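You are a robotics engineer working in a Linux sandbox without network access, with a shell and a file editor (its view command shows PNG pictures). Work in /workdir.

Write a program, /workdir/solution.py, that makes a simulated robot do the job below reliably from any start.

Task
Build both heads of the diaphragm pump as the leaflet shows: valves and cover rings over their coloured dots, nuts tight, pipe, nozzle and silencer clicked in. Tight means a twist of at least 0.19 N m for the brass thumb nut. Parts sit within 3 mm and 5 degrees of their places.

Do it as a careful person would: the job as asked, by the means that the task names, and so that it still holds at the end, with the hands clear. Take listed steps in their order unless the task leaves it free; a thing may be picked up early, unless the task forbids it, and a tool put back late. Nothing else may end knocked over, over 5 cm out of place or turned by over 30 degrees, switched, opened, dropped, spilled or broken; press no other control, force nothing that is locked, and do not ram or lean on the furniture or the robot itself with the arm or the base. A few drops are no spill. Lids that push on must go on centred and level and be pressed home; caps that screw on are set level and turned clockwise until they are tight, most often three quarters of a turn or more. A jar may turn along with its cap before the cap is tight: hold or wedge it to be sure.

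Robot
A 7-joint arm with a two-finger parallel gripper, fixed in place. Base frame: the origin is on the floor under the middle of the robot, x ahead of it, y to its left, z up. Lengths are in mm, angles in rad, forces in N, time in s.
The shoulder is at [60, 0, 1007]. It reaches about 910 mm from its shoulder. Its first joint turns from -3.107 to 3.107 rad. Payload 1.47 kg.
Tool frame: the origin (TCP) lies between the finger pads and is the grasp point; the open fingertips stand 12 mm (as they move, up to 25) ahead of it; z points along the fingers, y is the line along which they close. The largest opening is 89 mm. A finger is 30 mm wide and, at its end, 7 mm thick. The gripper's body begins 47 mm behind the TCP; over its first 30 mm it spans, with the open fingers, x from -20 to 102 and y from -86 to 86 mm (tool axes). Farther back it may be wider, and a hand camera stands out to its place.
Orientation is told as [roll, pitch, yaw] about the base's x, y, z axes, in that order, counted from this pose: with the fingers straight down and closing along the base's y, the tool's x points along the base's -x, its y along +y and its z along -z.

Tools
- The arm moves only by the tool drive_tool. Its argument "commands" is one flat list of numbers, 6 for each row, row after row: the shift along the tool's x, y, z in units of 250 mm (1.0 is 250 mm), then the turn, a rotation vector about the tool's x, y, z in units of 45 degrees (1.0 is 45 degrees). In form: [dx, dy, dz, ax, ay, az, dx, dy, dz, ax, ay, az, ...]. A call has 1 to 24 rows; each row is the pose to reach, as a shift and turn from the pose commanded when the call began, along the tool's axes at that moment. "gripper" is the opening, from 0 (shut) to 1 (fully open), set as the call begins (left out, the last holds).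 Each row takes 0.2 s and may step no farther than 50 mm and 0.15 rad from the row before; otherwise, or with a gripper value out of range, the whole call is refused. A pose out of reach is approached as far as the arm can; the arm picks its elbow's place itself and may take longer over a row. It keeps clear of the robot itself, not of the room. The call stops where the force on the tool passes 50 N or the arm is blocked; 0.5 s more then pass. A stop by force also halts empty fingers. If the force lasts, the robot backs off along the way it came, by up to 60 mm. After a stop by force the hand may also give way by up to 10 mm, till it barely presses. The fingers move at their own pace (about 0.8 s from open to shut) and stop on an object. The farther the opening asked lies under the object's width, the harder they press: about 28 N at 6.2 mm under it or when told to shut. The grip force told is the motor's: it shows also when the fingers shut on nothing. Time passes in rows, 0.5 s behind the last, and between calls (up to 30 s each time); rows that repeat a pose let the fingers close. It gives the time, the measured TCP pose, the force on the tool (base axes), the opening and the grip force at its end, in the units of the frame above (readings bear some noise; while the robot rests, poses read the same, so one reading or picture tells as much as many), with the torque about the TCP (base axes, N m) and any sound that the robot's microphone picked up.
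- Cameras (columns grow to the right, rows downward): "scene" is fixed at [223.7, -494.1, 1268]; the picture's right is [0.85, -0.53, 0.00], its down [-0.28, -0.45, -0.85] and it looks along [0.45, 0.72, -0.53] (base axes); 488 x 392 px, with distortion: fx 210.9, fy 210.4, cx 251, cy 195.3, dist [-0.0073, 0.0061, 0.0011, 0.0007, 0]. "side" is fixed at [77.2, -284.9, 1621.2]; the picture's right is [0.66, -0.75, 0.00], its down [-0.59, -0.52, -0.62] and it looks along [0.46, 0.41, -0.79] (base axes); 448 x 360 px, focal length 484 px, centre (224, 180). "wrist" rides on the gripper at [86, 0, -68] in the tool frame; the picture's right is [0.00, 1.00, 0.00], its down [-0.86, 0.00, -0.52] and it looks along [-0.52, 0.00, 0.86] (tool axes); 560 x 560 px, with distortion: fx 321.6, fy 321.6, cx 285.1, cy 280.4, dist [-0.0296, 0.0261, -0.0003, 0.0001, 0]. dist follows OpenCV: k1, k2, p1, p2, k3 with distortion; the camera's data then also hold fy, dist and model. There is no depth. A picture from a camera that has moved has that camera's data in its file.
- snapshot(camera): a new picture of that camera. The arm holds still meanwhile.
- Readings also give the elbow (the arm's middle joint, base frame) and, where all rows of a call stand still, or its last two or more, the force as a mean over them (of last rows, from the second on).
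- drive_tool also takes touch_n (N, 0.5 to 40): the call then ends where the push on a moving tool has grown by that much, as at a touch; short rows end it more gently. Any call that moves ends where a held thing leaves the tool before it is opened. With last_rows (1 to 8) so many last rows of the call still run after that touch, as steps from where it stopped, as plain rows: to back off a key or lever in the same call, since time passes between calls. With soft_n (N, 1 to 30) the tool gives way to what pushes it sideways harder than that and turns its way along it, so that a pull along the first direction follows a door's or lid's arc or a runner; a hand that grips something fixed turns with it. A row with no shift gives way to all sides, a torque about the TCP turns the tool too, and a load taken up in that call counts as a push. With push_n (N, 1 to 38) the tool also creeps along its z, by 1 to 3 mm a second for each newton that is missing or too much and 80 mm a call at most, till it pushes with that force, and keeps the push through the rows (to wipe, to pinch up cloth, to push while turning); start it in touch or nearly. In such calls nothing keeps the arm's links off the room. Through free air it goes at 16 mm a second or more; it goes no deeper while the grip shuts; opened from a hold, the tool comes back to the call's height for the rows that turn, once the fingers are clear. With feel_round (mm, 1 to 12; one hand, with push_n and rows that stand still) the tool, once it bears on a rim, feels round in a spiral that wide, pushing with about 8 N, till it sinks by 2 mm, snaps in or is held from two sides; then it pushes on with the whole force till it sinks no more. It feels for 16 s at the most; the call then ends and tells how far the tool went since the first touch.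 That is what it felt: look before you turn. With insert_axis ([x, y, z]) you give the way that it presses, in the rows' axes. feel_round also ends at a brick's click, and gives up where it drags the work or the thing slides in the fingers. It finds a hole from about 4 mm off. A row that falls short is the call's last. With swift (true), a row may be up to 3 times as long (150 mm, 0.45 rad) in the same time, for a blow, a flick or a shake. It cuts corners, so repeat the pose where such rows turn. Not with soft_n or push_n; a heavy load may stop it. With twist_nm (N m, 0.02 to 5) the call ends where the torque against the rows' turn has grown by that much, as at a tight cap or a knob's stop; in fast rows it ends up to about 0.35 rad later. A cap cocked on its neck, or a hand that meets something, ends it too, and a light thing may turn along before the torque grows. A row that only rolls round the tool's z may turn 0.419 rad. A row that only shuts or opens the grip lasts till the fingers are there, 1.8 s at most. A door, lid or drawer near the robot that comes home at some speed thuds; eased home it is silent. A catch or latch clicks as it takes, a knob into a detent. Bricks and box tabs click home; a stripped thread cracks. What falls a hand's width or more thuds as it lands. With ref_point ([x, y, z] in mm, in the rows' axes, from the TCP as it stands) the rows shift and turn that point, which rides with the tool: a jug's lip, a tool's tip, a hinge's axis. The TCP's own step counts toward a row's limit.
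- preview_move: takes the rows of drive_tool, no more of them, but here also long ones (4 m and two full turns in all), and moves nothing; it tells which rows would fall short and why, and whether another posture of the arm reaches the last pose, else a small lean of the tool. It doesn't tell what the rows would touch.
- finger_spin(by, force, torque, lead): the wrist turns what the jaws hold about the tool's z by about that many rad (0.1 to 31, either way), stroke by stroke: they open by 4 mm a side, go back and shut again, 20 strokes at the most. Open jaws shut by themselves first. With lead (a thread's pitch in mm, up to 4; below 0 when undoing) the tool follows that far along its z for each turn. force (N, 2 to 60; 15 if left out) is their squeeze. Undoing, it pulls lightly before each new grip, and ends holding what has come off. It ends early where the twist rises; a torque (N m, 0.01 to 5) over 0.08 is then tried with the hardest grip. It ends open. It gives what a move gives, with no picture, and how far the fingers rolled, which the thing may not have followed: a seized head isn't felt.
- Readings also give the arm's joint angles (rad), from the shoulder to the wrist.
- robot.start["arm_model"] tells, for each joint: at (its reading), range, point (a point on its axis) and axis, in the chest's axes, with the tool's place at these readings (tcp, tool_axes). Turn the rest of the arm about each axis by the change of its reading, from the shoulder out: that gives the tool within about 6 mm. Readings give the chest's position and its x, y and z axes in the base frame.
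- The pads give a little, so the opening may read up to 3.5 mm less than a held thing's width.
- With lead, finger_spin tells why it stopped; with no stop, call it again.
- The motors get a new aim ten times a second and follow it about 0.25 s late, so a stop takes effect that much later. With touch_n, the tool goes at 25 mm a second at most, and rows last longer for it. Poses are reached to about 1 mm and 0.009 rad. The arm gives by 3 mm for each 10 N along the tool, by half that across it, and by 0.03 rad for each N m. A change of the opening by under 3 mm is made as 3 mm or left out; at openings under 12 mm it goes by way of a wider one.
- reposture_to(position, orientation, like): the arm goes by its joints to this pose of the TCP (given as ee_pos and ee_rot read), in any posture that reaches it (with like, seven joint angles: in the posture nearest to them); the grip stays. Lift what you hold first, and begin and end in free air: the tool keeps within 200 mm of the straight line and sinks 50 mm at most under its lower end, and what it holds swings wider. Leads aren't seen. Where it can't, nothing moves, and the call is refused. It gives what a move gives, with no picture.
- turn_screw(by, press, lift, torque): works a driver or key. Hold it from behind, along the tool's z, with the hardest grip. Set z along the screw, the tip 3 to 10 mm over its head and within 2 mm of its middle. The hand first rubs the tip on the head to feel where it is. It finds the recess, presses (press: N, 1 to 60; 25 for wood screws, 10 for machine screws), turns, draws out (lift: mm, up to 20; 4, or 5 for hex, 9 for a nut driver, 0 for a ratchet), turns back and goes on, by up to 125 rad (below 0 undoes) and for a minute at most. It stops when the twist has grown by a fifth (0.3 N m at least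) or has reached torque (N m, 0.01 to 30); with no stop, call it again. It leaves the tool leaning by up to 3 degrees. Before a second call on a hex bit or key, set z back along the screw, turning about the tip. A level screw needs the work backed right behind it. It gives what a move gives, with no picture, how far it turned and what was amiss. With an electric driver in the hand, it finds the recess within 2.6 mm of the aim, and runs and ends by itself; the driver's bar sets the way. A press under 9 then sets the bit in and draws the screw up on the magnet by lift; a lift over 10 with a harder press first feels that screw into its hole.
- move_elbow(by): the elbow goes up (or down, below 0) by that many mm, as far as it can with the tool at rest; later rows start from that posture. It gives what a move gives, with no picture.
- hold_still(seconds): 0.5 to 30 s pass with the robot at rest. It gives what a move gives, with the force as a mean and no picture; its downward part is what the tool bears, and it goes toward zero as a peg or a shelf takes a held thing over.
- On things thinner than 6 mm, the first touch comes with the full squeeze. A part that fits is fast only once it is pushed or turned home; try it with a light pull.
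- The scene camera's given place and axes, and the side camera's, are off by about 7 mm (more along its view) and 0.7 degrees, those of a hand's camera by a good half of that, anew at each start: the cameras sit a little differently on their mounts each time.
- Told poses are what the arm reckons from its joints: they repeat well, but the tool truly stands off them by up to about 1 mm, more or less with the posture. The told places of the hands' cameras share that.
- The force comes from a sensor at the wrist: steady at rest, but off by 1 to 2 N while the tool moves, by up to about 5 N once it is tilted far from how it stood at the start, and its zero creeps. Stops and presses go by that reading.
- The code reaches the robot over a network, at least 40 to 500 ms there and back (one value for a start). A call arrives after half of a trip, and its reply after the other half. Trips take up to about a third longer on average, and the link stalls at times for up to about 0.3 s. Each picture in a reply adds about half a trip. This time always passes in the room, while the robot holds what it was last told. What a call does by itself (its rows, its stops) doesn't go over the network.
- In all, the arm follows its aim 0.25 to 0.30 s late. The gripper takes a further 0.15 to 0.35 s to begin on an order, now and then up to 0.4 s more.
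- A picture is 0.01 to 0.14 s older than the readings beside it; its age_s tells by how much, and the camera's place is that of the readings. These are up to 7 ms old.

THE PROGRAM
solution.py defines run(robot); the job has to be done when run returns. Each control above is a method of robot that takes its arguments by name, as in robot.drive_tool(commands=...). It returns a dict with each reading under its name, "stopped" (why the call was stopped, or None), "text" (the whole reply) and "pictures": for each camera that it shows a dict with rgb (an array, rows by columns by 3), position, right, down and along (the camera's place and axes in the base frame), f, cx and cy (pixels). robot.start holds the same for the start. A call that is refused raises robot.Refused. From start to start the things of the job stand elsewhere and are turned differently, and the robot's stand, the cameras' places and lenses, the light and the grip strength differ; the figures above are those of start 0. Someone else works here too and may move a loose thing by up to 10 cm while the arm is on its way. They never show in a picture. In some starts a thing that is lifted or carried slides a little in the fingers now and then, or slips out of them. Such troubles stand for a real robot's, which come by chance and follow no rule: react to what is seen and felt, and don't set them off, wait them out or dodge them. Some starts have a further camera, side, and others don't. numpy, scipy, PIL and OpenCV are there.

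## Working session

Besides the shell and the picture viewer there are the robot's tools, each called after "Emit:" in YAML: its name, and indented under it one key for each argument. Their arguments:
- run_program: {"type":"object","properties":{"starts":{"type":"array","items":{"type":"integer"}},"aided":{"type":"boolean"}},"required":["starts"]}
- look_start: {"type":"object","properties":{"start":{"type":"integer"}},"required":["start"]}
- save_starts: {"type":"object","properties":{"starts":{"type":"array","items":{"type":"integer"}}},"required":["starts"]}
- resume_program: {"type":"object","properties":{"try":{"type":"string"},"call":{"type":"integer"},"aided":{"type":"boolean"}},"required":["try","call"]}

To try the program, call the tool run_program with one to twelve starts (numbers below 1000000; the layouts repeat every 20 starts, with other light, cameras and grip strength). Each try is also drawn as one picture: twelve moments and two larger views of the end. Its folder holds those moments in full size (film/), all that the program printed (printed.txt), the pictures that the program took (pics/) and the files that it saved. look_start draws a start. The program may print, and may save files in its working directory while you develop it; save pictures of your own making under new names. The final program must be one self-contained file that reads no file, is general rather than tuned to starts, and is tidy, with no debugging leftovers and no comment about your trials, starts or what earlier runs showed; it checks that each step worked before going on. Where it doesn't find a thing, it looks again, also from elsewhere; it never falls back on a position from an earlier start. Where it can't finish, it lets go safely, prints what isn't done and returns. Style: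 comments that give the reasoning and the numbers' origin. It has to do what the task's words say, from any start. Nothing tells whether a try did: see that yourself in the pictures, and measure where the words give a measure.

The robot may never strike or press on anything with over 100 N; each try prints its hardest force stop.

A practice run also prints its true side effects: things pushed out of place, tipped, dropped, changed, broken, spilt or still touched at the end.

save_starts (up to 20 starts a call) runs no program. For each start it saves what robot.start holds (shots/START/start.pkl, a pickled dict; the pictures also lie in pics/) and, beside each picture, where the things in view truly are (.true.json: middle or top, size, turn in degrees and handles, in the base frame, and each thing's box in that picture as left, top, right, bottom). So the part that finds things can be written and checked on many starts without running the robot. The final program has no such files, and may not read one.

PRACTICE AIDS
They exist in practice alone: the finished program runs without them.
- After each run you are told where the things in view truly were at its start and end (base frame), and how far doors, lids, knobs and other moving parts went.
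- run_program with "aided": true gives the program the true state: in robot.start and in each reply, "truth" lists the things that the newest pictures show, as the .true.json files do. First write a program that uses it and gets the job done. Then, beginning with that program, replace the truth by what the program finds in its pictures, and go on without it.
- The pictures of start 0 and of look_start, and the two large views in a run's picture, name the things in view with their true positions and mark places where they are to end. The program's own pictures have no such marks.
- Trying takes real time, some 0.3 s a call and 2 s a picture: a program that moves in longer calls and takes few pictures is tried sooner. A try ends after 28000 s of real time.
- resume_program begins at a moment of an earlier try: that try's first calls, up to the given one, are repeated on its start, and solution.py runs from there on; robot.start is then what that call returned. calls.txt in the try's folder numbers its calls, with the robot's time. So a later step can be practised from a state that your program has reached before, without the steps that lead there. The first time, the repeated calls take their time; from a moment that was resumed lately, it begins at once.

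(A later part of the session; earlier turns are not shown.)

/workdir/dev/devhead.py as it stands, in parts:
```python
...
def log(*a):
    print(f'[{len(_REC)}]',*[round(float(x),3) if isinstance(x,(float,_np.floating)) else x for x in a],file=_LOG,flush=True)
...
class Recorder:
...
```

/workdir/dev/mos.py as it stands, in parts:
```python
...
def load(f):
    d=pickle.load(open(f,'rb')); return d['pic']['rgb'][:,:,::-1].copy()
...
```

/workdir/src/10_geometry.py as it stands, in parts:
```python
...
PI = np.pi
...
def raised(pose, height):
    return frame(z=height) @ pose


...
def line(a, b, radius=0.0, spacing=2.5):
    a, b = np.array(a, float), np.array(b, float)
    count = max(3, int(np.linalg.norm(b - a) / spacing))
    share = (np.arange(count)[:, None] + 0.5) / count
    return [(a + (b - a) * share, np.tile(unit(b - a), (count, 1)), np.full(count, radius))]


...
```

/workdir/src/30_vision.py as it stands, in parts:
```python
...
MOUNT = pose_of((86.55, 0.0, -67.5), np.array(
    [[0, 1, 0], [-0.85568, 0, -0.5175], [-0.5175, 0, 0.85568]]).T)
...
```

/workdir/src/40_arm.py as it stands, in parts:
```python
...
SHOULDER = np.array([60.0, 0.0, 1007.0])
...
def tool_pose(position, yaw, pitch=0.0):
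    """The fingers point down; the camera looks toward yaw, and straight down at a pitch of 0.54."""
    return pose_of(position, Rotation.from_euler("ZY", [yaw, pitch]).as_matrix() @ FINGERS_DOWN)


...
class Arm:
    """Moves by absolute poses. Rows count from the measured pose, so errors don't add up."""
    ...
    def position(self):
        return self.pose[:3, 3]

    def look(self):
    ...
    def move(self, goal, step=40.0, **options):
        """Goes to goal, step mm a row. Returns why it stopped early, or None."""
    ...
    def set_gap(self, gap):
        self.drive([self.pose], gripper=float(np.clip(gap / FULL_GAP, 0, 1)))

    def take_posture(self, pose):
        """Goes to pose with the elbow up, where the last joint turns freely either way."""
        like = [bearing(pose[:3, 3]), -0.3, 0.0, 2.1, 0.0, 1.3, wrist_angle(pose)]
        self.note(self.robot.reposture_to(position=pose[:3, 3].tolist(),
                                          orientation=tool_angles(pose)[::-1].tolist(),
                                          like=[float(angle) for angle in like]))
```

```bash
cd /workdir; cat src/40_arm.py dev/devhead.py dev/build.sh
```

```text
# ---------------------------------------------------------------------------
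# The arm
# ---------------------------------------------------------------------------

FULL_GAP = 89.0
FINGERS_DOWN = np.diag([-1.0, 1.0, -1.0])
SHOULDER = np.array([60.0, 0.0, 1007.0])


class Trouble(Exception):
    """A step did not go as it should."""


def tip_reach(gap):
    """How far the fingertips stand ahead of the TCP.

    The fingers swing on 55 mm links: 12 mm when open, 25 mm at the most.
    """
    return np.sqrt(55 ** 2 - (gap / 2 - 9) ** 2) - 30


def hand_shape(gap):
    """The hand in the tool frame, after the data sheet and the wrist camera's view of the fingers."""
    tip, pad = tip_reach(gap), gap / 2
    solids = box((-20, -pad - 45, -77), (20, pad + 45, -47)) + box((20, -22, -110), (104, 22, -47))[:0]
    for above, below, thick, wide in ((19, 0, 7, 15), (42, 19, 14, 16), (54, 42, 24, 20), (72, 54, 45, 20)):
        solids += box((-wide, pad, tip - above), (wide, pad + thick, tip - below))
        solids += box((-wide, -pad - thick, tip - above), (wide, -pad, tip - below))
    return Shape([], solids)


def tool_pose(position, yaw, pitch=0.0):
    """The fingers point down; the camera looks toward yaw, and straight down at a pitch of 0.54."""
    return pose_of(position, Rotation.from_euler("ZY", [yaw, pitch]).as_matrix() @ FINGERS_DOWN)


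def tool_angles(pose):
    """Yaw, pitch and roll."""
    return Rotation.from_matrix(pose[:3, :3] @ FINGERS_DOWN).as_euler("ZYX")


def bearing(position):
    return np.arctan2(position[1] - SHOULDER[1], position[0] - SHOULDER[0])


def wrist_angle(pose):
    """The last joint's angle for this pose with the elbow up; its stops are at 3.05."""
    return wrap(bearing(pose[:3, 3]) + PI - tool_angles(pose)[0])


class Arm:
    """Moves by absolute poses. Rows count from the measured pose, so errors don't add up."""

    def __init__(self, robot):
        self.robot = robot
        self.correction = np.eye(4)
        # The tool's reading stands a steady millimetre or so off the pose that
        # the pictures tell; every picture adds to the mean of that offset.
        self.offsets = []
        self.note(robot.start)

    def note(self, reply):
        self.reply = reply
        self.gap = reply["finger_gap"]
        self.force = np.array(reply["contact_force"], float)
        offset = np.mean(self.offsets[-12:], axis=0) if self.offsets else np.zeros(6)
        turn = Rotation.from_rotvec(offset[3:]) * Rotation.from_euler("xyz", reply["ee_rot"])
        self.pose = pose_of(np.array(reply["ee_pos"]) + offset[:3], turn.as_matrix() @ FINGERS_DOWN)
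        return reply

    @property
    def position(self):
        return self.pose[:3, 3]

    def look(self):
        picture = self.robot.snapshot(camera="wrist")["pictures"]["wrist"]
        view = View(picture, self.gap, self.correction)
        read = Rotation.from_euler("xyz", self.reply["ee_rot"]).as_matrix() @ FINGERS_DOWN
        self.offsets.append(np.r_[view.tool[:3, 3] - self.reply["ee_pos"],
                                  Rotation.from_matrix(view.tool[:3, :3] @ read.T).as_rotvec()])
        self.pose = view.tool
        return view

    def drive(self, poses, **options):
        """One call through these poses. Returns why it stopped early, or None."""
        back = inverse(self.pose)
        rows = [np.r_[step[:3, 3] / 250, Rotation.from_matrix(step[:3, :3]).as_rotvec() / (PI / 4)]
                for step in (back @ pose for pose in poses)]
        reply = self.note(self.robot.drive_tool(commands=np.ravel(rows).tolist(), **options))
        log("   drive", len(rows), options, self.position, self.force, self.gap, extra(reply))  #DEV
        if "out of reach" in reply["text"]:
            raise Trouble("a pose was out of reach")
        return reply["stopped"]

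    def path_to(self, goal, step):
        """Poses on a straight line to goal; the hand turns the way that the last joint allows."""
        start, end = tool_angles(self.pose), tool_angles(goal)
        turn = wrap(end[0] - start[0])
        wrist = self.reply["joint angles"][6] + wrap(bearing(goal[:3, 3]) - bearing(self.position)) - turn
        if abs(wrist) > PI and abs(turn) > 0.2:
            turn += 2 * PI * np.sign(wrist)
        change = np.r_[turn, (end - start)[1:]]
        shift = goal[:3, 3] - self.position
        count = int(np.ceil(max(np.linalg.norm(shift) / step, np.linalg.norm(change) / 0.13, 1)))
        return [pose_of(self.position + shift * share,
                        Rotation.from_euler("ZYX", start + change * share).as_matrix() @ FINGERS_DOWN)
                for share in np.arange(1, count + 1) / count]

    def move(self, goal, step=40.0, **options):
        """Goes to goal, step mm a row. Returns why it stopped early, or None."""
        while True:
            path = self.path_to(goal, step)
            # The last pose is repeated, so that the lagging arm has arrived when it is read.
            stopped = self.drive(path + path[-1:] if len(path) < 24 else path[:22], **options)
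            if stopped or len(path) < 24:
                return stopped

    def set_gap(self, gap):
        self.drive([self.pose], gripper=float(np.clip(gap / FULL_GAP, 0, 1)))

    def take_posture(self, pose):
        """Goes to pose with the elbow up, where the last joint turns freely either way."""
        like = [bearing(pose[:3, 3]), -0.3, 0.0, 2.1, 0.0, 1.3, wrist_angle(pose)]
        self.note(self.robot.reposture_to(position=pose[:3, 3].tolist(),
                                          orientation=tool_angles(pose)[::-1].tolist(),
                                          like=[float(angle) for angle in like]))
import pickle as _pk, numpy as _np, cv2 as _cv2, time as _time
_np.set_printoptions(precision=2,suppress=True,linewidth=250)
_LOG=open('log.txt','w'); _REC=[]; _N=[0]; _PICS=[0]
def log(*a):
    print(f'[{len(_REC)}]',*[round(float(x),3) if isinstance(x,(float,_np.floating)) else x for x in a],file=_LOG,flush=True)
def extra(reply):
    std=('clock','ee_pos','ee_rot','contact_force','ft_torque','finger_gap','grasp_force','joint angles','elbow','chest','joints allow','truth','stops so far','mean force')
    return ' | '.join(l.replace('the force on the tool changed by as much as was asked','TOUCH').split('; the commanded')[0] for l in reply['text'].split('\n') if not l.startswith(std))
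class Recorder:
    def __init__(s,robot):
        s._r=robot; s.start=robot.start; s.Refused=robot.Refused; s._f=open('rec.pkl','wb'); s._save('start',{},robot.start)
    def _save(s,n,kw,o):
        q=dict(o); q['pictures']={c:{**p,'rgb':_cv2.imencode('.png',p['rgb'])[1]} for c,p in o['pictures'].items() if c=='wrist'}
        _pk.dump((n,kw,q),s._f); s._f.flush()
    def __getattr__(s,n):
        def f(**kw):
            o=getattr(s._r,n)(**kw); _REC.append(n); s._save(n,kw,o); return o
        return f
def overlay(view,items,name,size=280):
    im=_cv2.resize(view.rgb.astype('uint8')[:,:,::-1],None,fx=2,fy=2,interpolation=_cv2.INTER_CUBIC)
    for shape,pose,others in items:
        for u in view.edges_of(shape,pose,others)[1]: _cv2.circle(im,tuple(int(a) for a in (u+.5)*2),1,(255,0,255),-1)
    _cv2.imwrite(f'o{len(_REC):04d}_{name}.jpg',im,[_cv2.IMWRITE_JPEG_QUALITY,88])
#!/bin/bash
# usage: build.sh [extra.py]   (dev build)   |  build.sh final
cd /workdir
if [ "$1" = final ]; then cat src/*.py | grep -v '#DEV$' > solution.py
else cat dev/devhead.py src/*.py $1 > solution.py; fi
python3 -c "import ast;ast.parse(open('solution.py').read())"
```

```bash
cd /workdir; cat dev/t1.py dev/t2.py dev/off.py dev/ov.py dev/mos.py; ls runs/008_start1 | head -30; ls shots/0 shots/0/pics
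```

```text
def run(robot):
    robot=Recorder(robot); a=Arm(robot)
    a.take_posture(tool_pose((400,50,1050),-PI/2))
    case=frame(470,-107,720,np.radians(10)); views=[]
    for yaw,pitch,d in ((-1.6,.54,260),(3.14,0,230),(1.5,0.5,230),(0.7,-.1,240),(-1.3,-.1,230)):
        T=tool_pose((0,0,0),yaw,pitch); c=T@MOUNT; T[:3,3]=apply(case,(0,0,80))-c[:3,2]*d-c[:3,3]
        a.move(T); views.append(a.look())
    a.correction,case,sh=calibrate(views,case,np.eye(4)); log('cal',a.correction[:3,3],Rotation.from_matrix(a.correction[:3,:3]).as_rotvec()*1000,case[:3,3],np.degrees(yaw_of(case)),sh)
    _pk.dump((a.correction,case),open('cal.pkl','wb'))
    Z=case[2,3]; case=frame(*case[:3,3],yaw_of(case)); tray=frame(501.1,195.9,Z,-PI/2)
    placed=[(CASE,case)]
    def travel(T):
        a.move(pose_of((*a.position[:2],max(a.position[2],Z+215)),a.pose[:3,:3])); a.move(pose_of((*T[:2,3],Z+215),T[:3,:3])); a.move(T)
    def pick(name,shape,pose,yaw,width,tipz,top,opening):
        a.set_gap(opening)
        travel(tool_pose(pose[:3,3]+[0,0,top+25+tip_reach(width)],yaw))
        v=a.look(); f=Fit(v,shape,pose,[3,3,.01,0,0,.05 if shape in(BLOCK,COVER,PIPE) else 0]); log(name,'seen',f.step,f.share,f.count,f.doubt); overlay(v,[(shape,f.pose,())],name+'_seen'); pose=f.pose
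        G=tool_pose(pose[:3,3]+[0,0,tipz+tip_reach(width)],yaw+f.step[5]); a.move(raised(G,3)); a.move(G); a.set_gap(0); log(a.reply['grasp_force'])
        held=inverse(a.pose)@pose; held[1,3]=0
        a.move(raised(a.pose,18),step=3); return held
    def place(name,shape,held,seat,yaw,entry,target,width):
        T=tool_pose((0,0,0),yaw); T[:3,3]=seat[:3,3]-T[:3,:3]@held[:3,3]
        travel(raised(T,entry+15)); v=a.look()
        pv=pose_of((0,0,0),held[:3,:3].T)
        f=Fit(v,shape,v.tool@held,[1,1,1,.01,.03,.02 if shape in(BLOCK,COVER,PIPE) else 0],pivot=pv); log(name,'held',f.step*[1,1,1,57,57,57],f.share,f.count,f.doubt)
        f0=Fit(v,shape,v.tool@held,[1,1,.03,.003,.003,.02 if shape in(BLOCK,COVER,PIPE) else 0],pivot=pv); log(name,'held0',f0.step*[1,1,1,57,57,57],f0.share)
        oth=[p for i,p in enumerate(placed) if i!=target]+[(shape,f.pose)]
        g=Fit(v,*placed[target],[2,2,0,0,0,.02],oth); log(name,'target',g.step*[1,1,1,57,57,57],g.share,g.count,g.doubt)
        overlay(v,[(shape,f0.pose,()),(placed[target][0],g.pose,oth)],name+'_aim')
        seat=g.pose@inverse(placed[target][1])@seat; held=inverse(v.tool)@f0.pose
        T[:3,3]=seat[:3,3]-T[:3,:3]@held[:3,3]
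        a.move(raised(T,entry+2)); log('miss',(a.pose@held)[:3,3]-seat[:3,3])
        st=a.move(raised(T,entry-5),step=.7,touch_n=5); log('in',(a.pose@held)[:3,3]-seat[:3,3])
        if st:
            a.drive([a.pose]*3,push_n=10,feel_round=3); log('felt',(a.pose@held)[:3,3]-seat[:3,3])
        if entry>20: a.move(raised(T,6),step=4,touch_n=10)
        st=a.move(raised(T,-14 if shape is VALVE else -4),step=1,touch_n=8); log('down',(a.pose@held)[:3,3]-seat[:3,3])
        seat=frame(*(a.pose@held)[:3,3],yaw_of(seat)) if shape is VALVE else seat
        a.set_gap(width+9); a.move(raised(a.pose,45)); v=a.look(); f=Fit(v,shape,seat,[1,1,1,0,0,0],placed); log(name,'after',f.step,f.share); overlay(v,[(shape,f.pose,placed)],name+'_after')
        placed.append((shape,seat))
    cy=yaw_of(case)
    for s,x in((-1,-62),(1,2)):
        h=pick('dia',DIAPHRAGM,tray@frame(x,28,TRAY_H),PI,26,4,11,38)
        place('dia',DIAPHRAGM,h,case@frame(s*HEAD_X,0,DECK),cy+PI/2+.3,12,0,26)
    for s,p in((-1,frame(324.2,-259,Z,np.radians(4.8))),(1,frame(304.9,-87.1,Z,np.radians(-1.9)))):
        h=pick('block',BLOCK,p,yaw_of(p)+PI/2,56,6,24,70)
        place('block',BLOCK,h,case@frame(s*HEAD_X,0,DECK),cy+PI/2,STUD_TOP-DECK,0,56)
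    for s,t,p in((-1,-1,(405.9,187.4)),(-1,1,(351.9,87.7)),(1,-1,(338.5,189)),(1,1,(288,-7))):
        h=pick('valve',VALVE,frame(*p,Z),-1.2 if p[1]>0 else 1.57,14,13,20,26)
        place('valve',VALVE,h,case@frame(s*HEAD_X+t*PORT_X,0,DECK+BLOCK_H),cy+PI,0,3 if s<0 else 4,14)

def run(robot):
    robot=Recorder(robot); a=Arm(robot)
    a.correction=np.array([[0.9999541397199576, 0.009061620787659725, -0.003099271788707926, 1.4499411537082094], [-0.009073053983081298, 0.9999520120121161, -0.003695045918644821, 0.1750551738388402], [0.0030656399559831314, 0.0037229963230514104, 0.9999883705073969, 1.4963864158012101], [0.0, 0.0, 0.0, 1.0]]); case=np.array([[0.9853284539738645, -0.1706685234132678, -0.0003048038857694892, 471.0407980408576], [0.17066816848785357, 0.985328103533004, -0.0009511325118494694, -106.73954775224396], [0.0004626602160824426, 0.0008851576064926565, 0.9999995012206436, 720.2677785930467], [0.0, 0.0, 0.0, 1.0]]); a.look()
    Z=case[2,3]; case=frame(*case[:3,3],yaw_of(case)); tray=frame(501.1,195.9,Z,-PI/2)
    placed=[(CASE,case)]
    def travel(T):
        a.move(pose_of((*a.position[:2],max(a.position[2],Z+235)),a.pose[:3,:3])); a.move(pose_of((*T[:2,3],Z+235),T[:3,:3])); a.move(T)
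    def pick(name,shape,pose,yaw,width,tipz,top,opening):
        a.set_gap(opening)
        travel(tool_pose(pose[:3,3]+[0,0,top+25+tip_reach(width)],yaw))
        v=a.look(); f=Fit(v,shape,pose,[3,3,.01,0,0,.05 if shape in(BLOCK,COVER,PIPE) else 0]); log(name,'seen',f.step,f.share,f.count,f.doubt); overlay(v,[(shape,f.pose,())],name+'_seen'); pose=f.pose
        G=tool_pose(pose[:3,3]+[0,0,tipz+tip_reach(width)],yaw+f.step[5]); a.move(raised(G,3)); a.move(G); a.set_gap(0); log(a.reply['grasp_force'])
        held=inverse(a.pose)@pose; held[1,3]=0
        a.move(raised(a.pose,18),step=3); return held

    def place(name,shape,held,seat,yaw,entry,target,width,force=8):
        v=a.look(); pv=pose_of((0,0,0),held[:3,:3].T); sp=[3,1,3,.01,.05,.02 if shape in(BLOCK,COVER,PIPE) else 0]
        def inhand(v): return max((Fit(v,shape,v.tool@frame(z=dz)@held,sp,pivot=pv) for dz in(0,3,6,9)),key=lambda f:f.share)
        f=inhand(v); log(name,'lifted',(inverse(v.tool)@f.pose-held)[:3,3],f.share); overlay(v,[(shape,f.pose,())],name+'_lift')
        T=tool_pose((0,0,0),yaw); T[:3,3]=seat[:3,3]-T[:3,:3]@held[:3,3]
        travel(raised(T,entry+20)); v=a.look()
        f=inhand(v); log(name,'held',(inverse(v.tool)@f.pose-held)[:3,3],f.step[3:]*57,f.share,f.count,f.doubt)
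        f0=Fit(v,shape,v.tool@held,[1,1,.03,.003,.003,.02 if shape in(BLOCK,COVER,PIPE) else 0],pivot=pv); log(name,'held0',f0.step*[1,1,1,57,57,57],f0.share)
        if abs((inverse(v.tool)@f.pose-held)[2,3])>1.5: f0=f
        oth=[p for i,p in enumerate(placed) if i!=target]+[(shape,f.pose)]
        g=Fit(v,*placed[target],[2,2,0,0,0,.02],oth); log(name,'target',g.step*[1,1,1,57,57,57],g.share,g.count,g.doubt)
        overlay(v,[(shape,f0.pose,()),(placed[target][0],g.pose,oth)],name+'_aim')
        seat=g.pose@inverse(placed[target][1])@seat; held=inverse(v.tool)@f0.pose
        T[:3,3]=seat[:3,3]-T[:3,:3]@held[:3,3]
        def say(w): log(name,w,(a.pose@held)[:3,3]-seat[:3,3],a.force,a.reply['ft_torque'],a.reply['clock'],extra(a.reply))
        a.move(raised(T,entry+3)); say('miss')
        a.drive([a.pose]*3,push_n=force,soft_n=1.5); say('push')
        a.drive([a.pose]*3,push_n=force); say('push')
        if shape is NUT:
            for k in range(3):
                a.note(robot.finger_spin(by=20,force=25,torque=0.25,lead=1.0)); say('spin'); log(a.reply['text'].replace('\n',' | ') if not k and len(placed)<8 else '')
                if a.reply['stopped']: break
        elif shape in(PIPE,NOZZLE,SILENCER):
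            for F in(15,25,38): a.drive([a.pose]*3,push_n=F); say('push%d'%F)
            a.move(raised(a.pose,0)); 
        a.set_gap(width+9); a.move(raised(a.pose,45)); v=a.look(); f=Fit(v,shape,seat,[.5,.5,3,0,0,0],placed); log(name,'after',f.step,f.share); overlay(v,[(shape,f.pose,placed)],name+'_after')
        placed.append((shape,seat))
    cy=yaw_of(case)
    placed+=[(BLOCK,case@frame(s*HEAD_X,0,DECK)) for s in SIDES]
    for s,p in((-1,frame(493,-324.9,Z,np.radians(-111.4))),(1,frame(478.8,-222.9,Z,np.radians(-97.1)))):
        h=pick('cover',COVER,p,yaw_of(p)-PI/2,56,5,28,70)
        place('cover',COVER,h,case@frame(s*HEAD_X,0,DECK+24),cy-PI/2,STUD_TOP-DECK-24,0,56)
    for s,t,p in((-1,-1,(402.2,252)),(-1,1,(609.1,151.1)),(1,-1,(655.3,244.5)),(1,1,(298,169))):
        h=pick('nut',NUT,frame(*p,Z),-1.2 if p[0]<500 else 3.0,25,4,15,38)
        place('nut',NUT,h,case@frame(s*HEAD_X,t*STUD_Y,DECK+52),cy+PI,STUD_TOP-DECK-52,3 if s<0 else 4,25,4)
    Zc=DECK+52
    h=pick('pipe',PIPE,tray@frame(21,-27,TRAY_H),-PI/2,12,22,39,26)
    place('pipe',PIPE,h,case@frame(0,0,Zc,PI),cy+PI,13,4,12)
    h=pick('noz',NOZZLE,tray@frame(62,28,TRAY_H),PI,11,10,34,24)
    place('noz',NOZZLE,h,case@frame(-69,0,Zc),cy+PI/2,13,3,11)
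    h=pick('sil',SILENCER,tray@frame(-62,-27,TRAY_H),PI,22,20,43,34)
    place('sil',SILENCER,h,case@frame(69,0,Zc),cy+PI/2,13,4,22)
import glob,pickle,sys,os,cv2,numpy as np
np.set_printoptions(precision=2,suppress=True,linewidth=200)
sys.path.insert(0,'/workdir/dev')
from mos import mosaic
def log(*a): pass
def extra(r): return ''
def overlay(*a,**k): pass
for _f in sorted(glob.glob('/workdir/src/*.py')): exec(compile(open(_f).read(),_f,'exec'))
def rundir(n): return glob.glob(f'/workdir/runs/{int(n):03d}_*')[0]
def loadrec(n):
    out=[]; f=open(rundir(n)+'/rec.pkl','rb')
    while True:
        try: out.append(pickle.load(f))
        except EOFError: return out
def picof(rec,i):
    p=dict(rec[i][2]['pictures']['wrist']); p['rgb']=cv2.imdecode(p['rgb'],1); return p
def viewof(rec,i,corr=np.eye(4)):
    j=i
    while 'finger_gap' not in rec[j][2]: j-=1
    return View(picof(rec,i),rec[j][2]['finger_gap'],corr)
def draw(view,items,k=3,box=None,size=None):
    im=cv2.resize(view.rgb.astype('uint8')[:,:,::-1],None,fx=k,fy=k,interpolation=cv2.INTER_CUBIC)
    for it in items:
        for u in view.edges_of(*it)[1]: cv2.circle(im,tuple(int(a) for a in (u+.5)*k),1,(255,0,255),-1)
    if box: x,y,w=[int(k*b) for b in box]; im=im[max(y,0):y+w,max(x,0):x+w]
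    return cv2.resize(im,(size,size),interpolation=cv2.INTER_AREA) if size else im
D=np.array([1,1,1,57.3,57.3,57.3])
import sys,glob,cv2,numpy as np
sys.path.insert(0,'/workdir/dev')
from mos import mosaic
# ov.py run cols size  n[:x,y,w] ...
d=glob.glob(f'/workdir/runs/{sys.argv[1]}_*')[0]; ims=[];labs=[]; S=int(sys.argv[3])
for a in sys.argv[4:]:
    n,_,c=a.partition(':'); f=sorted(glob.glob(f'{d}/o{int(n):04d}_*.jpg'))[0]; im=cv2.imread(f)
    if c: x,y,w=[2*int(k) for k in c.split(',')]; im=im[y:y+w,x:x+w]
    ims.append(cv2.resize(im,(S,S),interpolation=cv2.INTER_AREA if im.shape[0]>S else cv2.INTER_CUBIC)); labs.append(f.split('/')[-1][1:-4])
mosaic(ims,int(sys.argv[2]),labels=labs)
import sys,pickle,cv2,numpy as np
def load(f):
    d=pickle.load(open(f,'rb')); return d['pic']['rgb'][:,:,::-1].copy()
def mosaic(ims,cols,out='/workdir/tmp/a.png',labels=None):
    ims=[np.ascontiguousarray(i) for i in ims]
    if labels:
        for i,l in zip(ims,labels): cv2.putText(i,str(l),(4,16),0,0.55,(0,255,255),2)
    while len(ims)%cols: ims.append(np.zeros_like(ims[0]))
    cv2.imwrite(out,np.vstack([np.hstack(ims[i:i+cols]) for i in range(0,len(ims),cols)]))
if __name__=='__main__':
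    d=sys.argv[1]; names=sys.argv[3:]
    mosaic([load(f'{d}/{n}.pkl') for n in names],int(sys.argv[2]),labels=names)
calls.txt
film
film.png
log.txt
o0006_cover_seen.jpg
o0011_cover_lift.jpg
o0015_cover_aim.jpg
o0021_cover_after.jpg
o0026_cover_seen.jpg
o0031_cover_lift.jpg
o0035_cover_aim.jpg
o0041_cover_after.jpg
o0046_nut_seen.jpg
o0051_nut_lift.jpg
o0055_nut_aim.jpg
o0064_nut_after.jpg
o0069_nut_seen.jpg
o0074_nut_lift.jpg
o0078_nut_aim.jpg
o0087_nut_after.jpg
o0092_nut_seen.jpg
o0097_nut_lift.jpg
o0101_nut_aim.jpg
o0110_nut_after.jpg
o0116_nut_seen.jpg
o0121_nut_lift.jpg
o0125_nut_aim.jpg
o0134_nut_after.jpg
o0139_pipe_seen.jpg
o0144_pipe_lift.jpg
shots/0:
pics
start.pkl

shots/0/pics:
000_scene.json
000_scene.png
000_scene.true.json
000_side.json
000_side.png
000_side.true.json
000_wrist.json
000_wrist.png
000_wrist.true.json
```

View /workdir/start0/pics/000_scene.png

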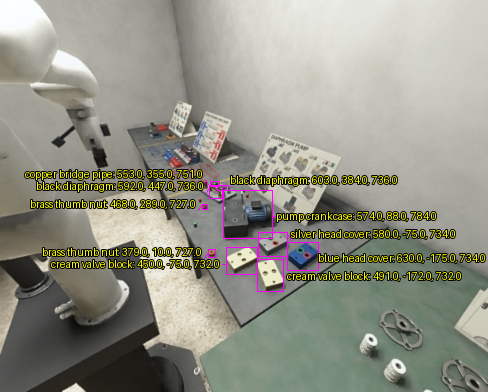

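View /workdir/start0/pics/000_side.png

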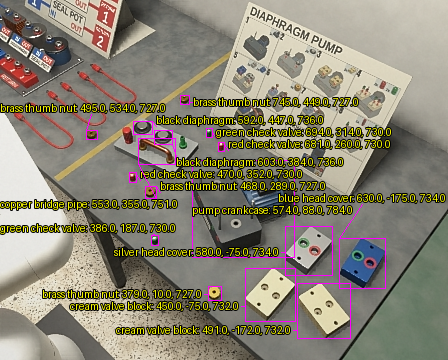

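```bash
cd /workdir; cat shots/0/pics/000_side.true.json | head -c 700; echo; python3 - <<'E'
import json,glob,numpy as np,pickle,cv2
im=np.full((900,1200,3),255,np.uint8)
col={'pump':(0,0,0),'cream':(0,200,200),'blue':(255,0,0),'silver':(128,128,128),'green':(0,160,0),'red':(0,0,255),'brass':(0,140,255),'black':(90,0,90),'copper':(200,0,200)}
for s in range(20):
    T={}
    for f in glob.glob(f'shots/{s}/pics/*.true.json'):
        d=json.load(open(f)); d=d if isinstance(d,list) else d.get('things',d)
        for t in d:
            p=t.get('middle') or t.get('top'); T[(t['name'],tuple(np.round(p)))]=t
    st=pickle.load(open(f'shots/{s}/start.pkl','rb'))
    print(s,len(T),st['ee_pos'],st['ee_rot'],st['chest position'] if 'chest position' in st else '', list(st['pictures']))
    for (n,p),t in T.items():
        cv2.circle(im,(int(700-p[1]),int(900-p[0])),6,col[n.split()[0]],-1)
for x in range(0,900,100): cv2.line(im,(0,900-x),(1200,900-x),(200,200,200),1); cv2.putText(im,str(x),(0,900-x),0,.5,(0,0,0))
for y in range(-500,700,100): cv2.line(im,(700-y,0),(700-y,900),(200,200,200),1); cv2.putText(im,str(y),(700-y,15),0,.5,(0,0,0))
cv2.imwrite('tmp/a.png',cv2.resize(im,None,fx=.75,fy=.75,interpolation=cv2.INTER_AREA))
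E
```

```text
{"time_s": 0.0, "things": [{"name": "pump crankcase", "centre": [574.0, 88.0, 784.0], "size": [176.0, 192.0, 128.0], "yaw": -117.0, "tilt": 0, "foot_top_z": [720.0, 848.0], "box": [192, 160, 294, 257]}, {"name": "black diaphragm", "centre": [592.0, 447.0, 736.0], "size": [46.0, 46.0, 23.0], "yaw": -79.0, "tilt": 0, "foot_top_z": [725.0, 748.0], "box": [133, 121, 152, 134]}, {"name": "cream valve block", "centre": [450.0, -75.0, 732.0], "size": [56.0, 88.0, 24.0], "yaw": -90.0, "tilt": 0, "foot_top_z": [720.0, 744.0], "box": [245, 268, 295, 321]}, {"name": "green check valve", "centre": [694.0, 314.0, 730.0], "size": [14.0, 14.0, 20.0], "yaw": -173.0, "tilt": 0, "foot_top_z": [720.0, 740.0], AttributeError: 'NoneType' object has no attribute 'rint'

The above exception was the direct cause of the following exception:

Traceback (most recent call last):
  File "<stdin>", line 9, in <module>
TypeError: loop of ufunc does not support argument 0 of type NoneType which has no callable rint method
```

View /workdir/tmp/a.png

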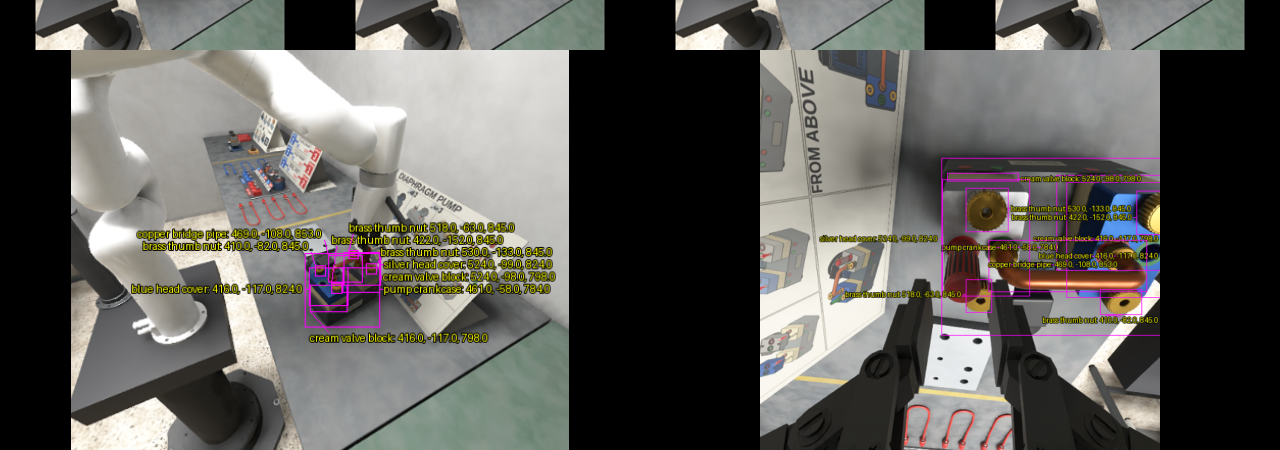

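```bash
cd /workdir; cat > dev/truth.py <<'E'
import json,glob,numpy as np
def truth(s):
    T={}
    for f in glob.glob(f'/workdir/shots/{s}/pics/*.true.json'):
        for t in json.load(open(f))['things']:
            T[(t['name'],tuple(t['centre']))]=t
    return list(T.values())
E
python3 - <<'E'
import sys; sys.path.insert(0,'dev')
from truth import *
import pickle,cv2
im=np.full((900,1200,3),255,np.uint8)
col={'pump':(0,0,0),'cream':(0,200,200),'blue':(255,0,0),'silver':(128,128,128),'green':(0,160,0),'red':(0,0,255),'brass':(0,140,255),'black':(90,0,90),'copper':(200,0,200)}
for s in range(20):
    T=truth(s)
    st=pickle.load(open(f'shots/{s}/start.pkl','rb'))
    c=[t for t in T if 'pump' in t['name']][0]
    print(s,len(T),st['ee_pos'],st['ee_rot'],st.get('chest position'), len(st['pictures']),c['centre'][:2],c['yaw'])
    for t in T:
        p=t['centre']; cv2.circle(im,(int(700-p[1]),int(900-p[0])),6,col[t['name'].split()[0]],-1)
for x in range(0,900,100): cv2.line(im,(0,900-x),(1200,900-x),(200,200,200),1); cv2.putText(im,str(x),(0,900-x),0,.5,(0,0,0))
for y in range(-500,700,100): cv2.line(im,(700-y,0),(700-y,900),(200,200,200),1); cv2.putText(im,str(y),(700-y,15),0,.5,(0,0,0))
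cv2.imwrite('tmp/a.png',cv2.resize(im,None,fx=.75,fy=.75,interpolation=cv2.INTER_AREA))
print(st.keys())
E
```

```text
0 16 [150.4, 399.5, 998.2] [0.002, 0.0, 0.002] [-0.0, -0.1, 1007.1] 3 [574.0, 88.0] -117.0
1 16 [457.0, 4.1, 1040.0] [0.0, -0.002, 0.0] [0.2, -0.2, 1007.1] 3 [461.0, -58.0] 10.0
2 16 [446.8, 112.9, 1002.4] [-0.002, 0.002, 0.0] [-0.1, -0.0, 1006.9] 3 [539.0, -12.0] -91.0
3 16 [454.1, 281.0, 990.3] [0.0, 0.0, 0.0] [-0.0, 0.1, 1006.9] 3 [560.0, 13.0] -90.0
4 16 [520.7, -10.3, 1009.0] [0.002, 0.0, 0.0] [-0.1, 0.1, 1006.8] 3 [500.0, 50.0] -90.0
5 16 [374.6, 113.1, 1068.0] [0.002, 0.0, 0.002] [-0.2, -0.2, 1006.9] 3 [600.0, 65.0] -90.0
6 16 [456.4, -78.2, 1042.5] [0.0, 0.0, 0.002] [0.0, 0.2, 1007.0] 3 [602.0, -78.0] -1.0
7 16 [417.3, 332.8, 1042.9] [0.0, 0.002, 0.001] [-0.0, -0.1, 1007.0] 3 [595.0, 77.0] -101.0
8 16 [477.3, -145.1, 1035.2] [-0.002, 0.0, 0.002] [0.1, 0.1, 1007.1] 3 [436.0, 60.0] -4.0
9 16 [212.9, 463.4, 1038.2] [0.001, 0.0, 0.0] [0.0, 0.1, 1006.7] 3 [450.0, 65.0] 89.0
10 16 [458.8, -60.3, 1038.9] [-0.002, 0.002, 0.002] [-0.1, -0.0, 1007.0] 3 [554.0, -16.0] -88.0
11 16 [296.6, 300.2, 1025.6] [0.0, 0.0, 0.0] [0.0, 0.0, 1007.0] 3 [654.0, -40.0] -6.0
12 16 [451.3, 101.9, 1008.8] [0.0, 0.0, 0.002] [-0.1, 0.1, 1007.0] 3 [580.0, 37.0] 78.0
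13 16 [391.4, -17.8, 1080.2] [0.0, 0.0, -0.002] [-0.0, 0.1, 1006.9] 3 [534.0, -80.0] -180.0
14 16 [504.2, -38.0, 1008.9] [0.002, 0.0, 0.0] [-0.1, 0.1, 1007.0] 3 [553.0, -93.0] -4.0
15 16 [437.2, 306.4, 1043.5] [0.0, 0.0, 0.002] [-0.1, 0.0, 1007.1] 3 [595.0, -41.0] -91.0
16 16 [459.2, -213.1, 1102.0] [0.0, 0.0, 0.002] [0.1, -0.0, 1006.9] 3 [552.0, 10.0] 162.0
17 16 [388.9, -45.7, 1079.7] [0.002, -0.002, -0.002] [-0.0, 0.1, 1007.1] 3 [600.0, -100.0] -90.0
18 16 [443.1, 15.2, 1002.8] [0.0, -0.002, 0.0] [0.0, 0.1, 1007.0] 3 [671.0, 311.0] -46.0
19 16 [391.1, 175.0, 1035.7] [-0.002, 0.0, 0.003] [-0.1, -0.1, 1007.2] 3 [603.0, -78.0] -88.0
dict_keys(['stopped', 'text', 'clock', 'ee_pos', 'ee_rot', 'contact_force', 'ft_torque', 'finger_gap', 'grasp_force', 'joint angles', 'elbow', 'chest position', 'chest axes', 'pictures', 'arm_model'])
```

View /workdir/tmp/a.png

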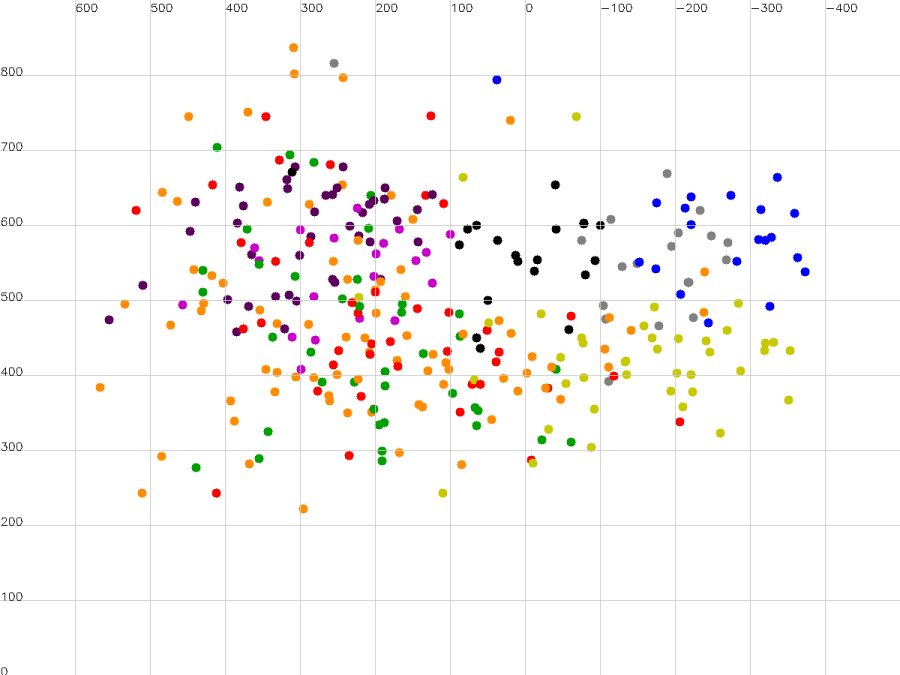

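```bash
cd /workdir; cat > dev/t3.py <<'E'

def overhead(reach,angle,z,pitch=0.54):
    T=tool_pose((0,0,0),angle+PI,pitch)
    T[:3,3]=np.array([SHOULDER[0]+reach*np.cos(angle),reach*np.sin(angle),z])-(T@MOUNT)[:3,3]
    return T
def run(robot):
    robot=Recorder(robot); a=Arm(robot)
    a.move(raised(a.pose,1100-a.position[2]))
    P=[overhead(r,np.radians(b),1190) for r,b in((390,50),(390,5),(390,-40),(600,-28),(600,0),(600,28),(580,52))]
    a.take_posture(P[0]); a.set_gap(0)
    for T in P:
        try: a.move(T)
        except Trouble as e: log(e)
        a.look(); log(a.reply['joint angles'],a.reply['clock'])
E
dev/build.sh dev/t3.py
```

```text
(no output)
```

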